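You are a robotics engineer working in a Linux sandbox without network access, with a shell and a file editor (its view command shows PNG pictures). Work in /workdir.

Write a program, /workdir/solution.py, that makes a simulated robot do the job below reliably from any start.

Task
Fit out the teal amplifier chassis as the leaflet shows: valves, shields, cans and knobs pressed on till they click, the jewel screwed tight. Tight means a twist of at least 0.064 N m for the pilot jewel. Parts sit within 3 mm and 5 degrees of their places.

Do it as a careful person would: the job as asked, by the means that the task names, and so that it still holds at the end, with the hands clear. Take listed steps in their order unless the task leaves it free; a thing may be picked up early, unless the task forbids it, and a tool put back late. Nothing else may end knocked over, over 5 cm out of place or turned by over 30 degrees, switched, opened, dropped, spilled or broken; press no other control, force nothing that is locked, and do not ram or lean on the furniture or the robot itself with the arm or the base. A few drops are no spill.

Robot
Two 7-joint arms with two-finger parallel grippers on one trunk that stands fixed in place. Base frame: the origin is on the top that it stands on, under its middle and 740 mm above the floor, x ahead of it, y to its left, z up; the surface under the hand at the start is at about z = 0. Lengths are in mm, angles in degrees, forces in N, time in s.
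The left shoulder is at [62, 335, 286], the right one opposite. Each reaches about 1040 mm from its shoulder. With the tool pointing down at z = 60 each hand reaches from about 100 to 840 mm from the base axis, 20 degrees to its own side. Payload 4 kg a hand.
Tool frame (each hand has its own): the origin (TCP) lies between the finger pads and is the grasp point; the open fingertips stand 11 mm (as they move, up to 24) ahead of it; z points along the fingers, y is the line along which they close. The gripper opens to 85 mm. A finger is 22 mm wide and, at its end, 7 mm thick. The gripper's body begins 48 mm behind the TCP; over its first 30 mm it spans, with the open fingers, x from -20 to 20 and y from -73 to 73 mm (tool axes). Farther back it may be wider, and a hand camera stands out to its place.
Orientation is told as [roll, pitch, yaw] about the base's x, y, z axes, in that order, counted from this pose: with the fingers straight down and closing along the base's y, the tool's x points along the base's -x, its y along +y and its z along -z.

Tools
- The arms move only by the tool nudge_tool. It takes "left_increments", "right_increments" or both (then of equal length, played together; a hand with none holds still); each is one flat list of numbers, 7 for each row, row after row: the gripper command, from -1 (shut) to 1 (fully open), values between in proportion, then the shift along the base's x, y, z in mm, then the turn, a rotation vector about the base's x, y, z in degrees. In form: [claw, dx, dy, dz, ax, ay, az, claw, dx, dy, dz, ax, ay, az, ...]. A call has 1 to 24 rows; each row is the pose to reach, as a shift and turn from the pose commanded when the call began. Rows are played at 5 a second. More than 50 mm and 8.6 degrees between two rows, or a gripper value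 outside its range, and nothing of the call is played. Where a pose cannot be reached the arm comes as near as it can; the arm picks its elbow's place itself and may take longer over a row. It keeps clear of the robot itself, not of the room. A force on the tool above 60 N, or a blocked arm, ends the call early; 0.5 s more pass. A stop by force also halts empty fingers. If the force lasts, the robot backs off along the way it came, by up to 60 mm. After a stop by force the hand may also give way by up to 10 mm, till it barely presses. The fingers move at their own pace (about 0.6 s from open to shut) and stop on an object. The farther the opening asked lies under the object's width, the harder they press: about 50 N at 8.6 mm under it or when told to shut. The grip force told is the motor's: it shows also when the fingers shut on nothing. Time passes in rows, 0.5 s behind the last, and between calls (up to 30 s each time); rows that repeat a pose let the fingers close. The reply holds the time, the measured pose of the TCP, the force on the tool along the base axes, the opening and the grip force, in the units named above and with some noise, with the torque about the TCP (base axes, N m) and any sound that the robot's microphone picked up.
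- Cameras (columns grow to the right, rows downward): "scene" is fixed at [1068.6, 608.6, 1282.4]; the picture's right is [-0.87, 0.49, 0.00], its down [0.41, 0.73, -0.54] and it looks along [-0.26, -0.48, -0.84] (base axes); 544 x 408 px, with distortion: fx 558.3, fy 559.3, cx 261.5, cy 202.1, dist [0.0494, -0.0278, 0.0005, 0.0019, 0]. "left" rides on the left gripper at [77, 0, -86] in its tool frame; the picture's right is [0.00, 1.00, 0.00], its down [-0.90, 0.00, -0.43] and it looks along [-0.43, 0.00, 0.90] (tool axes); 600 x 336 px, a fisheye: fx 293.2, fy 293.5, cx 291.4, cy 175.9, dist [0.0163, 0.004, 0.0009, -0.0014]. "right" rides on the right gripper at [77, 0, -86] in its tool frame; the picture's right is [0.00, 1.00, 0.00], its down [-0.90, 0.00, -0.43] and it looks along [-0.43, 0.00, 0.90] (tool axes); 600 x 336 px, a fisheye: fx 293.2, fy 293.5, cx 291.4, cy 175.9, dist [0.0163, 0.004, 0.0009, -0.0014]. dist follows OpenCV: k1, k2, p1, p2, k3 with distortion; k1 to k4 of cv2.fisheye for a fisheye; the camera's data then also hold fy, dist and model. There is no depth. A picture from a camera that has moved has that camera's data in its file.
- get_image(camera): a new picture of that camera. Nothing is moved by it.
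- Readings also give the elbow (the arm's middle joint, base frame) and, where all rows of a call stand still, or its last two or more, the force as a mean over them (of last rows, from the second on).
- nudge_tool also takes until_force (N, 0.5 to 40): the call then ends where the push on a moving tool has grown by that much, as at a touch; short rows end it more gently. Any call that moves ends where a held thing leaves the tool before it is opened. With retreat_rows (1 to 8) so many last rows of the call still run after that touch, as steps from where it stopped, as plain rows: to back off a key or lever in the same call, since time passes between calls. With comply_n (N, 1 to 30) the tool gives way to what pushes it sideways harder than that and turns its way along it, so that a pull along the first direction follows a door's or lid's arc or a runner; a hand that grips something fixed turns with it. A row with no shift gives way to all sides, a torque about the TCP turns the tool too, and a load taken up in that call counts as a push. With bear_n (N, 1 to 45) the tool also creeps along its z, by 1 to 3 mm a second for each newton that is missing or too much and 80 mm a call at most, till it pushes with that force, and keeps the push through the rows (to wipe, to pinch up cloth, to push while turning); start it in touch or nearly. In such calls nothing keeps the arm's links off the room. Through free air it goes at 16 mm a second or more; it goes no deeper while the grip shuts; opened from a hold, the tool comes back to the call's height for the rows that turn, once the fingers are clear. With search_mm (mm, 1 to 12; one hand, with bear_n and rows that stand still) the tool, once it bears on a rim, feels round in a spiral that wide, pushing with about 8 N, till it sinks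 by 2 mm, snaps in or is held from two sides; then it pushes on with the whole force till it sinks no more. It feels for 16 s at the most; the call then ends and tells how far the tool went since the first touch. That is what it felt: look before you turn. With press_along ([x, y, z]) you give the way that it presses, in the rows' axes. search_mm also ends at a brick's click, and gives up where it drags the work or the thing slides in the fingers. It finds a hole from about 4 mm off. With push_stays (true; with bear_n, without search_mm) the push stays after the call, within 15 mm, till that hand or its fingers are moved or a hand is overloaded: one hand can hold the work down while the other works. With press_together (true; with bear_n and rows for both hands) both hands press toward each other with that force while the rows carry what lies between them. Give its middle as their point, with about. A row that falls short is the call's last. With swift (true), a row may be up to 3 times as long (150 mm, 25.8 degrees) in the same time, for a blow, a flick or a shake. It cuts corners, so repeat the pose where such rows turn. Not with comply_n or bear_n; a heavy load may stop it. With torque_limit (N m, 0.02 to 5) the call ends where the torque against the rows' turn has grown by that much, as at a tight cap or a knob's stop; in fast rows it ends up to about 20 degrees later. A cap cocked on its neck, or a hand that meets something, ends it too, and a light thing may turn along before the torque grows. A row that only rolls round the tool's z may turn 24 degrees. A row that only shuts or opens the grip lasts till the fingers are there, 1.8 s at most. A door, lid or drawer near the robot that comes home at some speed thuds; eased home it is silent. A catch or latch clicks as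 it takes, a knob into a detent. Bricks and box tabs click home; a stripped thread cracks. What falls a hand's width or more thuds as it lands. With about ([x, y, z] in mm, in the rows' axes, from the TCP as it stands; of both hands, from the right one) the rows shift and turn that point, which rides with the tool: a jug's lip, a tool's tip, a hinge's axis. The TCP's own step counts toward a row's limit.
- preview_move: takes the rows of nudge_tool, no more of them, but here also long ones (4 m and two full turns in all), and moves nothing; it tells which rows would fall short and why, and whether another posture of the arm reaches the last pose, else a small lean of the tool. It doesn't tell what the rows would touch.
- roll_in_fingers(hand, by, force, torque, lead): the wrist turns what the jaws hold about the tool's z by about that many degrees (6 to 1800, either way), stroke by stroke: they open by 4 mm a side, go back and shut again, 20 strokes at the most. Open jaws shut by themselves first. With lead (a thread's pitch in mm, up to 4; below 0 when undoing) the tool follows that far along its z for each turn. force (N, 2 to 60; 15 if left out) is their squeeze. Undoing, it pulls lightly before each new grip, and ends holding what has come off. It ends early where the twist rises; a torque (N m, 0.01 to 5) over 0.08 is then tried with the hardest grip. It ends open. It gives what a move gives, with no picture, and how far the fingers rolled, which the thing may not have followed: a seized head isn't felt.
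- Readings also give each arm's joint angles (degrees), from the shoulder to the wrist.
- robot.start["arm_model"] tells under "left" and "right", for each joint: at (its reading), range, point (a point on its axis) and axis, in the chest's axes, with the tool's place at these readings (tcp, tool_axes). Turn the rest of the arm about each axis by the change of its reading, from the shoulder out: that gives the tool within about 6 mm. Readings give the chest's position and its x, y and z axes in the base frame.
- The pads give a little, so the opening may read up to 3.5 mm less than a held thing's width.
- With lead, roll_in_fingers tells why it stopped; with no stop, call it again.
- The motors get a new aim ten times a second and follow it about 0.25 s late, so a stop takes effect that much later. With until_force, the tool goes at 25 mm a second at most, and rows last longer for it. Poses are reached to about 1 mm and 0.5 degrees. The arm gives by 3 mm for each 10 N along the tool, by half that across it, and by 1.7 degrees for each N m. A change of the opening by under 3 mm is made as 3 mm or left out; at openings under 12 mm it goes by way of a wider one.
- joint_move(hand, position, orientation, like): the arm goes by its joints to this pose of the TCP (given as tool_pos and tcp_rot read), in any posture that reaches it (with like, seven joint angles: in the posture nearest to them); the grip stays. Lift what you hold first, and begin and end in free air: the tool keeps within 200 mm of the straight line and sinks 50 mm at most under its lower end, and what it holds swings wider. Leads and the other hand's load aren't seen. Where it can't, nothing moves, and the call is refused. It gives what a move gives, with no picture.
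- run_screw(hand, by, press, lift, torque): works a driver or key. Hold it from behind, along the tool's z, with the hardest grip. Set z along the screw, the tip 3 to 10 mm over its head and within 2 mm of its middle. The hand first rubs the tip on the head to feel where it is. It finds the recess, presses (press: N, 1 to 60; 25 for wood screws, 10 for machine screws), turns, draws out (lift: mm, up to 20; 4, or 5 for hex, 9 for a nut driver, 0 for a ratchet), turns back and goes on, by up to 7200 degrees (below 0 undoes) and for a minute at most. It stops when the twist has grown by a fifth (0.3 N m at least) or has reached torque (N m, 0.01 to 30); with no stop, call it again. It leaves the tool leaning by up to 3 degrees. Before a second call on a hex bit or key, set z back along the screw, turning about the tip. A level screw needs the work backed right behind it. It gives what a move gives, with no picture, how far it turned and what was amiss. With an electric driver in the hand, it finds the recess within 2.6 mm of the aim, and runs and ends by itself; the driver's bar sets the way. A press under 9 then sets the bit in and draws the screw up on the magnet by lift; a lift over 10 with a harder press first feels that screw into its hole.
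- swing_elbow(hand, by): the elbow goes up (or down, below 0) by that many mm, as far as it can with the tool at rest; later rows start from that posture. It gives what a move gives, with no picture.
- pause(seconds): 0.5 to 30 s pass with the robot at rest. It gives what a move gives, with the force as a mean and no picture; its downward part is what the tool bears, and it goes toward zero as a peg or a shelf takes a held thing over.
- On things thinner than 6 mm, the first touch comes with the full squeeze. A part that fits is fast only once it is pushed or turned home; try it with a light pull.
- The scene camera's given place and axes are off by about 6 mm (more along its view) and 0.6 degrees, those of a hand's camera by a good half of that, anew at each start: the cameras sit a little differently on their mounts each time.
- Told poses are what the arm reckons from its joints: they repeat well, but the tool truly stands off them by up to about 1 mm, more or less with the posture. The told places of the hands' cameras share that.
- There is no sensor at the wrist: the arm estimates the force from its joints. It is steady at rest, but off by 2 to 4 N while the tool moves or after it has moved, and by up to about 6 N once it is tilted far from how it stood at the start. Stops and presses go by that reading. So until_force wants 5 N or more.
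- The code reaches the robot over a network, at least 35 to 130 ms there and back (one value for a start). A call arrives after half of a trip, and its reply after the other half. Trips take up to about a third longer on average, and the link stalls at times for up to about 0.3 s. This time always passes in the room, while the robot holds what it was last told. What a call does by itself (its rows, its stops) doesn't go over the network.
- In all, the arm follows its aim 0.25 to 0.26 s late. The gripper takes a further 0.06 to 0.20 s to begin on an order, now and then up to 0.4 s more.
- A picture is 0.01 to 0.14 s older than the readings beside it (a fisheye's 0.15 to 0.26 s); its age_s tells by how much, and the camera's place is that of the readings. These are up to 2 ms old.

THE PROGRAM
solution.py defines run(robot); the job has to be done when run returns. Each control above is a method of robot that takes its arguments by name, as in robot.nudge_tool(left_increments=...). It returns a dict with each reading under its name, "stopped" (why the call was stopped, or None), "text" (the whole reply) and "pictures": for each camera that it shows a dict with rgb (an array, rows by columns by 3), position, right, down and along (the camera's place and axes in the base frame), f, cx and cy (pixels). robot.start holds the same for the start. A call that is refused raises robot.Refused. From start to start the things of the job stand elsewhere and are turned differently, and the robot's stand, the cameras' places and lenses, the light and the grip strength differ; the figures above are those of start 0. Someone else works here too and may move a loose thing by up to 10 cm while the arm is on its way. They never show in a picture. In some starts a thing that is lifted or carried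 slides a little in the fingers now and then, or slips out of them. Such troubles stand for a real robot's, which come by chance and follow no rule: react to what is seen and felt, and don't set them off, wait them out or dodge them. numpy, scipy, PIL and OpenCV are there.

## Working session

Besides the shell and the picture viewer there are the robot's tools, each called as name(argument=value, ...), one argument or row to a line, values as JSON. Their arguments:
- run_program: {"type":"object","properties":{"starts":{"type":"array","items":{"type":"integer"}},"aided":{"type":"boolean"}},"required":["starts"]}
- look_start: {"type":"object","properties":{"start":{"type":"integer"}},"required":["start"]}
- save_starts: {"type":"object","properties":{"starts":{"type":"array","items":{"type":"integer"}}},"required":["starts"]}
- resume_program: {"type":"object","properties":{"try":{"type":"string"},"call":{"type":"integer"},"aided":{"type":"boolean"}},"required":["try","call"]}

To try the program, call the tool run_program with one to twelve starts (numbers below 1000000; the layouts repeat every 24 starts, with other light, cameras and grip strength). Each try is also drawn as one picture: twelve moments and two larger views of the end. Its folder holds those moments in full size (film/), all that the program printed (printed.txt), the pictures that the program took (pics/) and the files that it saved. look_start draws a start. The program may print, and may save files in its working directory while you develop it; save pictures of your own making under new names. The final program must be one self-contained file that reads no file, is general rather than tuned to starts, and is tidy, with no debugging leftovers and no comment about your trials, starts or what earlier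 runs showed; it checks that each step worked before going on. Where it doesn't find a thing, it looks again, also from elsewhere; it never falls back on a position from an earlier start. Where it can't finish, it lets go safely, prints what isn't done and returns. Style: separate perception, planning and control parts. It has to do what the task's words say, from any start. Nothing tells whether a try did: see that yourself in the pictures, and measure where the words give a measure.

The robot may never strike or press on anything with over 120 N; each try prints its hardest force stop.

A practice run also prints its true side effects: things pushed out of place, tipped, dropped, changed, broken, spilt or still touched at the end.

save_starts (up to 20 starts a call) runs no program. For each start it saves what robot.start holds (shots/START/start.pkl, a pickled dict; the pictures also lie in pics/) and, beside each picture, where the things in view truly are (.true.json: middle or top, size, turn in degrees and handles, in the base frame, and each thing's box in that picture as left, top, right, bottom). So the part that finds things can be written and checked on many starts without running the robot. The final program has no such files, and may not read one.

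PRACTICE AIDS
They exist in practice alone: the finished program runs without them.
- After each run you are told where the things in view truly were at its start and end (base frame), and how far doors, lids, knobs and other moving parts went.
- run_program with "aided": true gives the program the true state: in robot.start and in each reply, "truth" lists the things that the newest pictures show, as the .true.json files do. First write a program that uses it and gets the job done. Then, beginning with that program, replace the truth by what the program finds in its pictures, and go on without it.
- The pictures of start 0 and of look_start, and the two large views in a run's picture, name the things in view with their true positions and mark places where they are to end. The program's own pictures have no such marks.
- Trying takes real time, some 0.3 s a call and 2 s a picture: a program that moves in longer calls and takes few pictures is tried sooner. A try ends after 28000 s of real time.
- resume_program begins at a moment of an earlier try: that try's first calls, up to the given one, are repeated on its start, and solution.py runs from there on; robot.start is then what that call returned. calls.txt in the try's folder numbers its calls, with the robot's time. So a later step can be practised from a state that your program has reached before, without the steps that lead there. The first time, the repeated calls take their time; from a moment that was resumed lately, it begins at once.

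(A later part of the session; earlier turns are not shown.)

```bash
cd /workdir && wc -l src/*.py && cat build.py
```

```text
   256 src/a_models.py
    49 src/b1_camera.py
    60 src/b2_network.py
   135 src/b3_view.py
   167 src/b4_fit.py
   168 src/b5_bench.py
    86 src/c_kinematics.py
   102 src/d1_routes.py
   152 src/d2_grasps.py
   116 src/d3_planner.py
   215 src/e_control.py
   434 src/f_job.py
   667 src/z_weights.py
  2607 total
"""build.py [extra files...]: concatenates src/*.py (and dev extras) into solution.py; -o other target"""
import sys,glob
args=sys.argv[1:];out='/workdir/solution.py'
if '-o' in args: i=args.index('-o');out=args[i+1];del args[i:i+2]
open(out,'w').write(''.join(open(f).read() for f in sorted(glob.glob('/workdir/src/*.py')))+''.join('\n'+open(f).read() for f in args))
```

```bash
cd /workdir && cat src/f_job.py
```

```text
# ======================================================================================
# The job
# ======================================================================================

ABOVE_EVERYTHING = Obstacles([(pose_of((0, 0, 268), np.eye(3)), (2000, 2000, 4))])
SURVEY_DISTANCE, CLOSE_DISTANCE, HAND_DISTANCE = 385.0, 195.0, 140.0
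VALVE_NUDGE, VALVE_RUB, LIGHT_DAB, PLUG_DAB, GRIP_PUSH, TIP_PUSH = 4.0, 14.0, 11.0, 16.0, 44.0, 53.0
JEWEL_TORQUE, JEWEL_THREAD = 0.18, 900.0
DAB_ROUNDS, PLUG_DABS, RUBS = 2, 6, 3
MOST_FASTENINGS, MOST_SETBACKS, MOST_MOVES = 2, 10, 30


class Job:
    def __init__(self, robot):
        self.arms = {side: Arm(robot, side) for side in SHOULDERS}
        self.bench = Bench([arm.camera for arm in self.arms.values()])
        self.planner = Planner(self.bench)
        self.inspected, self.surveys, self.counted, self.lost_chassis = [], 0, 0, False
        self.setbacks, self.moves, self.fastenings = collections.Counter(), collections.Counter(), collections.Counter()

    # Getting about and looking

    def travel(self, arm, goal, obstacles):
        for attempt in range(4):
            arm.raise_elbow()
            if arm.is_tangled or arm.sag > 60 or attempt == 2:
                arm.untangle()
            legs = plan_route(arm.side, arm.pose, goal, arm.twist, arm.spheres, obstacles)
            if legs is None or arm.is_tangled:
                raise Setback("there is no free way")
            arm.follow(legs)
            if arm.held and not arm.is_holding:
                raise Setback("the part slipped out")
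            if arm.reply["stopped"] and "left the tool" not in arm.reply["stopped"]:
                self.lost_chassis = True
                raise Setback("the arm touched something on its way")
            if arm.is_at(goal) and not arm.is_tangled:
                return
        raise Setback("the arm fell short")

    def park(self, arm, obstacles):
        outward = np.sign(SHOULDERS[arm.side][1])
        goal = pose_of((480, 560 * outward, 310), turn(UP, 180) @ TOOL_DOWN)
        if not arm.is_at(goal, 30, 180):
            self.travel(arm, goal, obstacles)

    def take_turn(self, side, obstacles):
        """The arm of one side, with the other out of its way."""
        for other in self.arms.values():
            if other.side != side:
                self.park(other, obstacles)
        return self.arms[side]

    def look(self, arm, wishes, distance, obstacles, spread=False):
        """Views for wishes of (target, direction to see it from, tool pose to stay near or None)."""
        views, used = [], []
        for target, direction, like in wishes:
            like = arm.pose if like is None else like
            plan = plan_look(arm.side, like, target, direction, distance, arm.spheres, obstacles, used if spread else ())
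            if plan:
                with contextlib.suppress(Setback):
                    self.travel(arm, plan[0], obstacles)
                    views.append(arm.view(plan[2]))
                    used.append(plan[1])
        return views

    def survey(self):
        """Look over the whole bench from above, each arm taking its own side, and each time from other places."""
        obstacles = ABOVE_EVERYTHING if self.bench.chassis is None else self.bench.obstacles()
        views, straying = [], min(self.surveys, 3) / 3
        for side in SHOULDERS:
            arm, outward = self.take_turn(side, obstacles), np.sign(SHOULDERS[side][1])
            if not arm.held:
                arm.set_opening(FULL_OPENING)
            across = np.array([60, 240, 420]) * outward
            targets = [np.array([x, y, 0]) for row, x in enumerate((770, 600, 440, 300)) for y in across[::(-1) ** (row + 1)]]
            strays = straying * self.planner.chance.uniform(-1, 1, (len(targets), 3)) * (1 - UP)
            like = pose_of(np.zeros(3), turn(UP, 180) @ TOOL_DOWN)
            wishes = [(target + 50 * stray, unit(UP + 0.4 * stray[[1, 0, 2]]), like) for target, stray in zip(targets, strays)]
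            views += self.look(arm, wishes, SURVEY_DISTANCE - 70 * straying, obstacles)
        self.surveys += 1
        if not (self.bench.board is not None or self.bench.locate_furniture(views)) or not self.bench.locate_chassis(views):
            raise Setback("the chassis is not in sight")
        self.bench.check_fitted(views)
        self.bench.update(views)
        self.inspected, self.counted, self.lost_chassis = [], self.bench.part_count, False
        return views

    def circle_chassis(self, side):
        """Close views of the chassis from all round."""
        obstacles = self.bench.obstacles()
        wishes = [(apply(self.bench.chassis, [(x, 10, DECK_TOP)])[0], turn(UP, 2 * yaw) @ unit([0.5, 0, 1]),
                   pose_of(np.zeros(3), turn(UP, yaw) @ TOOL_DOWN))
                  for x, yaw in zip((-80, 60, -30, 90, -80, 30), range(55, 306, 50))]
        return self.look(self.take_turn(side, obstacles), wishes, CLOSE_DISTANCE, obstacles)

    def get_to_know_bench(self):
        """Survey the bench, learn from the chassis how the cameras sit on the hands, and read the survey anew with that."""
        views = self.survey()
        close_views = self.circle_chassis("right") + self.circle_chassis("left")
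        for view in close_views:
            self.bench.track_chassis(view, (14, 7, 3, 1.5))
        self.bench.locate_furniture(views)
        self.bench.loose = []
        self.bench.update(views + close_views)
        self.counted = self.bench.part_count

    def inspect(self, side, part):
        """Look closely at a part from three sides, two of them toward its ends."""
        obstacles = self.bench.obstacles()
        arm = self.take_turn(side, obstacles)
        level = frame_along(part.axis)[:, 1]
        lengthwise = np.cross(level, UP)
        slant = 1.1 if part.kind is SHIELD and part.tilt > 45 else 0.55
        directions = [unit(UP + slant * lengthwise), unit(UP + 0.3 * level), unit(UP - slant * lengthwise)]
        views = self.look(arm, [(part.centre, direction, None) for direction in directions], CLOSE_DISTANCE, obstacles, True)
        self.inspected += [body for body in self.bench.update(views) if np.linalg.norm(body.centre - part.centre) < 50]
        if part in self.bench.loose:
            self.bench.loose.remove(part)
        if not self.inspected:
            raise Setback("the part is not where it was")

    def look_for(self, kind):
        """Survey the bench, and inspect each part of a kind that shows."""
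        self.survey()
        for part in [part for part in self.bench.loose if part.kind is kind]:
            with contextlib.suppress(Setback):
                self.inspect("left" if part.centre[1] > 0 else "right", part)

    # Handling parts

    def check_held(self, arm, distance):
        """Look whether the part still sits in the fingers as it did. Returns the view."""
        view, part = arm.view(distance, with_held=True), arm.held.moved(arm.pose)
        if not arm.is_holding:
            raise Setback("the part slipped out")
        if drop := find_slide(part, view):
            arm.held = Body(part.kind, part.centre - UP * drop, part.axis).moved(np.linalg.inv(arm.pose))
            raise Setback("the part has slid in the fingers")
        return view

    def let_go(self, arm):
        """Open the fingers and lift them. Returns the part as it was held last."""
        part = arm.held.moved(arm.pose)
        arm.set_opening(widest_opening(part, arm.pose, self.bench.obstacles(), WIDE_MARGIN - 4))
        arm.held = None
        arm.rise(HOVER)
        return part

    def lift(self, arm, height):
        """Lift a part that is on the chassis. One that is caught there is let go."""
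        arm.relax()
        level = arm.pose[2, 3] + height
        free = arm.lift_to(level) or arm.pops and arm.lift_to(level)
        if not arm.is_holding:
            raise Setback("the part slipped out")
        if not free:
            self.bench.loose.append(self.let_go(arm))
            raise Setback("the part is caught")
        if arm.pops:
            raise Setback("a part was heard to come off")

    def pick(self, move):
        part, arm = move.part, self.take_turn(move.side, self.bench.obstacles())
        arm.set_opening(widest_opening(part, move.grasp, self.bench.obstacles(part), WIDE_MARGIN + 6))
        self.travel(arm, shifted(move.grasp, UP * HOVER), self.bench.obstacles())
        arm.tare()
        seen, explained = fit_body(part, [arm.view(HAND_DISTANCE + HOVER)], (0.5, 0.5, 0.1, 0.3, 0.6))
        self.planner.balked.append(part.centre)
        if explained < 12 or np.linalg.norm(seen.centre - part.centre) > 3.5:
            raise Setback("the part is not where it was")
        if arm.feel_to(move.grasp) > 3:
            raise Setback("something is in the fingers' way")
        arm.set_opening(0)
        arm.held = centred_in_hand(part, arm.pose)
        if not arm.is_holding:
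            raise Setback("the fingers missed the part")
        self.planner.balked.pop()
        self.bench.loose.remove(part)
        self.fastenings.clear()
        if self.bench.is_over_deck(part.centre):
            self.lift(arm, max(HOVER, hover_for(part.kind)))
        else:
            arm.rise(max(HOVER, hover_for(part.kind)))
        return arm

    def hold_over(self, arm, goal, hover):
        """The tool pose that has the held part at a height over a goal, in the goal's attitude."""
        holds = Holds(goal, np.linalg.inv(arm.held.frame)[None], self.bench.obstacles(), hover, (arm.side,), -1.0)
        if holds.merit[arm.side][0] == -np.inf:
            raise Setback("the part cannot be set down there from this grip")
        return shifted(holds.poses[arm.side][0], UP * hover)

    def bring_over(self, arm, goal, hover):
        """Bring the held part to some height over a goal. Returns the view from there."""
        self.travel(arm, self.hold_over(arm, goal, hover), self.bench.obstacles())
        return self.check_held(arm, HAND_DISTANCE)

    def set_down(self, arm, goal):
        self.bring_over(arm, goal, 25)
        target = tool_for(arm.held, goal, arm.pose)
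        arm.follow([glide(arm.pose, shifted(target, UP * 10))])
        arm.feel_to(shifted(target, UP * -26), 1.5)
        self.bench.loose.append(Body(goal.kind, self.let_go(arm).centre, goal.axis, 1.0))

    # Fitting parts

    def refit_chassis(self, view):
        self.lost_chassis = not self.bench.refit_chassis(view)
        if self.lost_chassis:
            raise Setback("the chassis is not where it was")

    def height_over(self, arm, place):
        """How high the held part's foot is over its seat."""
        return arm.foot[2] - self.bench.seat(place).at(0)[2]

    def line_up(self, arm, place):
        """Bring the held part over its place, looking from high above and from close by. Returns the seated tool pose."""
        hover = hover_for(place.kind)
        high = shifted(self.hold_over(arm, self.bench.seat(place), hover), UP * (100 - hover))
        self.travel(arm, within_reach(arm.side, high, 715), self.bench.obstacles())
        self.refit_chassis(self.check_held(arm, HAND_DISTANCE + 30))
        self.bench.track_chassis(self.bring_over(arm, self.bench.seat(place), hover))
        return tool_for(arm.held, self.bench.seat(place), arm.pose)

    def dab(self, arm, search, seated):
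        """Set the held part on its mount at the search's next spot. Whether it has gone in; if not, it is lifted again."""
        place, aim, floor = search.place, self.bench.seat(search.place).centre[:2], seated[2, 3] - 5
        spot = search.next_spot(aim, seated[:2, 1])
        touch = VALVE_RUB if place.kind is SHIELD else Arm.TOUCH
        if arm.feel_to(shifted(seated, (*(spot - aim), search.clearance)), force=touch, keep_aim=True) > 5:
            raise Setback("something is in the part's way")
        if place.kind is SHIELD and np.hypot(*arm.load[:2]) > VALVE_NUDGE:
            search.nudges.append((spot, unit(arm.load[:2])))
            return False
        arm.push(PLUG_DAB if place.kind.plug else LIGHT_DAB, floor)
        height = self.height_over(arm, place)
        if place.kind.plug and search.is_low(height):
            arm.push(PLUG_DAB + 12, floor)
        elif not (place.kind.plug or search.is_in(height) or "snap" in arm.sounds):
            search.dabs.append((spot, spot, height))
            arm.feel_round(2.5 if place.kind is SHIELD else 4, LIGHT_DAB - 1)
            height = self.height_over(arm, place)
        search.dabs.append((spot, arm.foot[:2], height))
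        arm.relax()
        if "snap" in arm.sounds:
            return True
        if height < -4.5:
            raise Setback("the part has come adrift")
        if not search.is_in(height):
            self.lift(arm, search.clearance - height)
        return search.is_in(height)

    def lift_clear(self, arm, place):
        if arm.is_holding and (lacking := hover_for(place.kind) - self.height_over(arm, place)) > 2:
            self.lift(arm, lacking)

    def find_mouth(self, arm, place):
        """Dab the held part on its mount till it sinks in, with a new look after some dabs. Returns the seated tool pose."""
        search = MouthSearch(place)
        for _ in range(DAB_ROUNDS):
            seated = self.line_up(arm, place)
            arm.tare()
            if any(self.dab(arm, search, seated) for _ in range(PLUG_DABS if place.kind.plug else RUBS)):
                return seated
            self.lift_clear(arm, place)
            self.bench.tracker.loosen(1.5)
        raise Setback("the part did not find the mouth of its mount")

    def insert(self, arm, place):
        """Put the held part into its mount's mouth and press it by the grip. Unless it clicks, it is left standing loose."""
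        try:
            seated = self.find_mouth(arm, place)
            if place.kind is not JEWEL:
                arm.push(GRIP_PUSH, seated[2, 3] - 6)
            arm.relax()
            off = arm.foot - self.bench.seat(place).at(0)
            if "snap" not in arm.sounds and max(np.hypot(*off[:2]), off[2]) > 7:
                raise Setback("the part is not in the mouth of its mount")
        except Setback:
            self.lift_clear(arm, place)
            raise
        self.let_go(arm)
        if "snap" in arm.sounds and off[2] < 3.5 and place.kind is not JEWEL:
            self.bench.fitted.append(place)
        else:
            self.bench.loose.append(self.bench.seat(place))

    def come_over(self, side, pose, opening):
        """Bring an empty hand over a tool pose on the chassis and look. Returns the arm and that pose, corrected."""
        arm, chassis = self.take_turn(side, self.bench.obstacles()), self.bench.chassis
        self.travel(arm, shifted(pose, UP * 22), self.bench.obstacles())
        self.refit_chassis(arm.view(CLOSE_DISTANCE - 30))
        pose = self.bench.chassis @ np.linalg.inv(chassis) @ pose
        arm.follow([glide(arm.pose, shifted(pose, UP * 22))])
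        arm.set_opening(opening)
        arm.tare()
        return arm, pose

    def press_top(self, seat, obstacles):
        """Press a part that stands at a seat with the fingertips, till it clicks or is felt to be home already."""
        plan = plan_press(seat, obstacles)
        if plan is None:
            raise Setback("the part's top is out of reach")
        arm, touch = self.come_over(*plan)
        arm.feel_to(shifted(touch, UP * -10), 2)
        arm.push(TIP_PUSH, touch[2, 3] - 9)
        height = arm.pose[2, 3] - touch[2, 3]
        arm.rise(HOVER)
        if not (height < 3 if "snap" in arm.sounds else -7 < height < 1.5):
            raise Setback("the part did not click")

    def screw_on(self, seat, obstacles):
        """Turn the jewel on, stroke by stroke, till it is found tight twice running, or more often if that is early."""
        plan = plan_strokes(seat, obstacles)
        if plan is None:
            raise Setback("there is no room to turn the jewel")
        side, start, stroke = plan
        arm, start = self.come_over(side, start, JEWEL.width + 10)
        if arm.feel_to(start) > 3:
            raise Setback("something is in the fingers' way")
        turned, tight_strokes = 0, 0
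        while tight_strokes < (2 if turned > JEWEL_THREAD else 4):
            if turned > 2500:
                raise Setback("the jewel does not come tight")
            arm.follow([glide(arm.pose, start)])
            angle, tight = arm.roll(stroke, JEWEL_TORQUE)
            if arm.opening < JEWEL.width + 5:
                raise Setback("the jewel is not between the fingers")
            turned, tight_strokes = turned + max(angle, 5), (tight_strokes + 1) * tight
        arm.rise(HOVER)

    def fasten(self, place, part):
        """Make fast a part that stands loose in its place."""
        self.fastenings[place] += 1
        (self.screw_on if place.kind is JEWEL else self.press_top)(self.bench.seat(place), self.bench.obstacles(part))
        self.bench.loose.remove(part)
        self.bench.fitted.append(place)

    # Setbacks

    def free_hand(self, arm):
        """Put down what an arm still holds, at the worst right below it, and lift the fingers clear."""
        for stop in self.planner.stops_for(arm.held.moved(arm.pose)) if arm.is_holding else ():
            with contextlib.suppress(Setback):
                if arm.is_holding:
                    self.set_down(arm, stop)
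        if arm.is_holding:
            arm.feel_to(shifted(arm.pose, -UP * arm.pose[2, 3]))
            self.bench.loose.append(self.let_go(arm))
        elif arm.held or arm.pose[2, 3] < 200:
            arm.set_opening(max(arm.reading("width") + 6, 30))
            arm.held = None
            arm.rise(2 * HOVER)

    def recover(self):
        """After a setback: free the hands, or look for the chassis if it has moved."""
        for arm in self.arms.values():
            if self.lost_chassis and arm.is_holding:
                arm.rise(100)
            else:
                self.free_hand(arm)
        self.inspected = []
        if self.lost_chassis:
            self.survey()

    # The leaflet's steps

    def next_place(self):
        """A place of the first step that is not done: one that is begun, else one with few setbacks, far ones first."""
        for arm in self.arms.values():
            while arm.pops:
                self.bench.loosen_near(*arm.pops.pop())
        for step in LEAFLET_STEPS:
            if places := [place for place in step if place not in self.bench.fitted]:
                return min(places, key=lambda place: (self.bench.part_in(place) is None, self.setbacks[place] // 2,
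                                                      -round(self.bench.seat(place).centre[0] / 30)))
        return None

    def advance(self, place):
        """Do the next thing toward filling a place: make its part fast, or look for a part, inspect it or move it."""
        for arm in self.arms.values():
            if arm.held:
                self.free_hand(arm)
        if (part := self.bench.part_in(place)) and self.fastenings[place] < MOST_FASTENINGS:
            return self.fasten(place, part)
        if self.bench.part_count < min(self.counted, PART_COUNT):
            self.survey()
        move = self.planner.next_move(place, 0.4 * self.setbacks[place], self.inspected)
        if move is None:
            self.look_for(place.kind)
            raise Setback("no part is at hand")
        if move.part not in self.inspected:
            return self.inspect(move.side, move.part)
        self.inspected = []
        arm = self.pick(move)
        return self.insert(arm, place) if move.final else self.set_down(arm, move.goal)

    def work(self):
        for _ in range(3):
            with contextlib.suppress(Setback):
                if self.bench.chassis is None:
                    self.get_to_know_bench()
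        while self.bench.chassis is not None and (place := self.next_place()):
            self.moves[place] += 1
            if self.setbacks[place] >= MOST_SETBACKS or self.moves[place] > MOST_MOVES:
                break
            try:
                self.advance(place)
                if not self.next_place():
                    self.bench.check_fitted(self.circle_chassis("left" if self.bench.chassis[1, 3] > 0 else "right"))
            except Setback as setback:
                print(f"{place.kind.name}: {setback}")
                self.setbacks[place] += 1
                with contextlib.suppress(Setback):
                    self.recover()

    def stand_back(self):
        for arm in self.arms.values():
            with contextlib.suppress(Setback):
                self.free_hand(arm)
                self.park(arm, ABOVE_EVERYTHING if self.bench.chassis is None else self.bench.obstacles())


def run(robot):
    job = Job(robot)
    try:
        job.work()
    finally:
        job.stand_back()
    missing = [place.kind.name for step in LEAFLET_STEPS for place in step if place not in job.bench.fitted]
    print("Not fitted: " + ", ".join(missing) if missing else "All parts are fitted.")
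```

```bash
cd /workdir && cat dev/wrap.py && python3 build.py dev/wrap.py && python3 -c "import solution" && df -h /workdir | tail -1 && ls runs | tail -20 && du -sh runs
```

```text
# ---- dev recorder ----
import pickle,traceback,inspect,time as _time
CAP=1700;_run=run;LOG=[];PICS=[];CTX={}
def _r(v,n=1): return np.round(np.asarray(v,float),n).tolist()
def _stack(): return '>'.join(f.function for f in inspect.stack(0)[::-1] if f.function in Job.__dict__ and f.function not in('work','advance'))
class Rec:
    def __init__(s,robot): s.r=robot;s.start=robot.start;s.Refused=robot.Refused;s.n=0;s.last=robot.start
    def __getattr__(s,name):
        def f(**k):
            if s.n>=CAP: raise KeyboardInterrupt('call cap')
            r=getattr(s.r,name)(**k);s.n+=1;side=k.get('camera') or k.get('hand') or ('left' if 'left_increments' in k else 'right')
            e=dict(n=s.n,name=name,side=side,stack=_stack(),k=k,r={a:b for a,b in r.items() if a!='pictures'})
            job=CTX['job'];arm=job.arms[side]
            if name=='get_image':
                p=dict(r['pictures'][side]);p['jpg']=cv2.imencode('.jpg',p.pop('rgb')[...,::-1],[cv2.IMWRITE_JPEG_QUALITY,97,cv2.IMWRITE_JPEG_SAMPLING_FACTOR,cv2.IMWRITE_JPEG_SAMPLING_FACTOR_444])[1]
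                b=lambda q:(q.kind.name,q.centre,q.axis,q.sureness,q.evidence)
                e.update(pic=p,tool=arm.pose,width=arm.reading('width'),mount=arm.camera.mount,held=b(arm.held) if arm.held else None,loose=[b(q) for q in job.bench.loose],chassis=job.bench.chassis,board=job.bench.board,scenery=job.bench.scenery,fitted=[(q.kind.name,q.xy) for q in job.bench.fitted])
            else: s.last=r
            LOG.append(e);return r
        return f
TRACE=open('trace.txt','w');_print=print;BRIEF=[]
def say(*a): _print(f"[{CTX['rec'].n} t{CTX['rec'].last['time']:.0f}]",*a,file=TRACE,flush=True)
def print(*a): say(*a);BRIEF.append(f"[{CTX['rec'].n}] "+' '.join(map(str,a)))
def _truth(kind,centre):
    for e in LOG[::-1][:1]:
        c=[t for t in e['r'].get('truth',[]) if t['name']==kind.name]
        c=[t for t in c if np.linalg.norm(t['centre']-centre)<130]
        if c: return min(c,key=lambda t:np.linalg.norm(t['centre']-centre))
def _wrap(cls,name,before=None,after=None):
    g=getattr(cls,name)
    def f(self,*a,**k):
        st=before(self,*a,**k) if before else None
        r=g(self,*a,**k)
        if after: after(self,r,st,*a,**k)
        return r
    setattr(cls,name,f)
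def _err(b):
    t=_truth(b.kind,b.centre)
    return f"err {_r(b.centre-t['centre'])} tilt {b.tilt:.0f}/{t['tilt']}" if t else ''
def _pick(s,m):
    g=np.linalg.inv(m.part.frame)@m.grasp
    say('PICK',m.side,m.part.kind.name,_r(m.part.centre,0),_err(m.part),f"sure {m.part.sureness:.1f} lean {angle_between(m.grasp[:3,2],-UP):.0f} grip {angle_between(g[:3,2],-UP):.0f} merit {m.merit:.1f} ->",'SEAT' if m.final else ('UP' if m.goal.tilt<1 else 'LIE',_r(m.goal.centre,0)))
_wrap(Job,'pick',_pick)
_fh=find_slide
def find_slide(part,view):
    d=_fh(part,view);say('  held',_err(part),f'| SLIDE {d}' if d else '');return d
def _foot(arm): return _r(apply(np.linalg.inv(CTX['job'].bench.chassis),[arm.held.moved(arm.pose).at(0)])[0]) if arm.held else None
def _push(s,r,st,f,floor):
    F=s.reading('force')-s.unloaded
    CTX.setdefault('td',[]).append(f"{_foot(s) or _r(s.pose[2,3])}@{F[2]:.0f}/{np.hypot(*F[:2]):.0f}{'S' if 'snap' in s.sounds else ''}".replace(' ',''))
def _flush(*a,**k):
    if CTX.get('td'): t=CTX.pop('td');say('  pushes',len(t),*(t if len(t)<9 else t[:3]+['..']+t[-4:]))
    if CTX.get('ro'): t=CTX.pop('ro');say('  rolls',len(t),sum(a for a,b in t),[(a,i) for i,(a,b) in enumerate(t) if b])
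_wrap(Arm,'push',None,_push)
_wrap(Arm,'rise',_flush)
_wrap(Arm,'untangle',lambda s:say('  UNTANGLE',s.side,_r(s.reading('joint angles'),0),round(s.sag)))
_wrap(Arm,'feel_round',None,lambda s,r,st,*a:CTX.setdefault('td',[]).append(f"spiral{_foot(s)}".replace(' ','')))
_wrap(Arm,'roll',None,lambda s,r,st,*a,**k:CTX.setdefault('ro',[]).append(r))
_wrap(Job,'fasten',lambda s,p,q:say('  FASTEN',p.kind.name,p.xy,'top',p.seat+p.kind.length))
_wrap(Arm,'lift_to',None,lambda s,r,st,h:CTX.setdefault('td',[]).append('CAUGHT') if not r else None)
_wrap(Job,'line_up',_flush)
_wrap(Job,'recover',_flush)
_wrap(Job,'recover',lambda s:say('  RECOVER',[(a.side,a.reply['stopped'],a.sounds) for a in s.arms.values() if a.reply['stopped'] or a.sounds]))
_wrap(Job,'survey',None,lambda s,r,st:say('  survey',s.counted,len(s.bench.fitted)))
_wrap(Bench,'refit_chassis',lambda s,v:s.chassis,lambda s,r,st,v:say('  refit',r,_r(apply(np.linalg.inv(st)@s.chassis,[(*CTX['place'].xy,0)])[0][:2]-CTX['place'].xy),_r(heading_of(s.chassis[:3,0]))))
_wrap(Job,'advance',lambda s,p:CTX.update(place=p))
_wrap(Job,'get_to_know_bench',None,lambda s,r,st:say('chassis',_r(s.bench.chassis[:2,3]),_r(heading_of(s.bench.chassis[:3,0])),len(s.bench.scenery),s.bench.part_count))
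_wrap(Job,'__init__',None,lambda s,r,st,*a:CTX.update(job=s))
def run(robot):
    CTX['rec']=Rec(robot);t=_time.process_time()
    try: _run(CTX['rec'])
    except KeyboardInterrupt: print('CAP')
    except BaseException: print(traceback.format_exc())
    print('cpu',round(_time.process_time()-t),'calls',len(LOG),'pics',sum('pic' in e for e in LOG),'MB',__import__('resource').getrusage(0).ru_maxrss//1000)
    _print('\n'.join(BRIEF)[-500:])
    pickle.dump(dict(log=LOG,start={k:v for k,v in robot.start.items() if k!='pictures'}),open('log.pkl','wb'))
/dev/vda        252G  8.6G   73G  11% /
033_start78
033_start79
033_start80
033_start81
033_start82
033_start83
034_start77
035_start81
036_start74
037_start74
038_start77
039_start81
040_start77
041_start77
042_start84
042_start85
042_start86
042_start87
042_start88
042_start89
6.1G	runs
```

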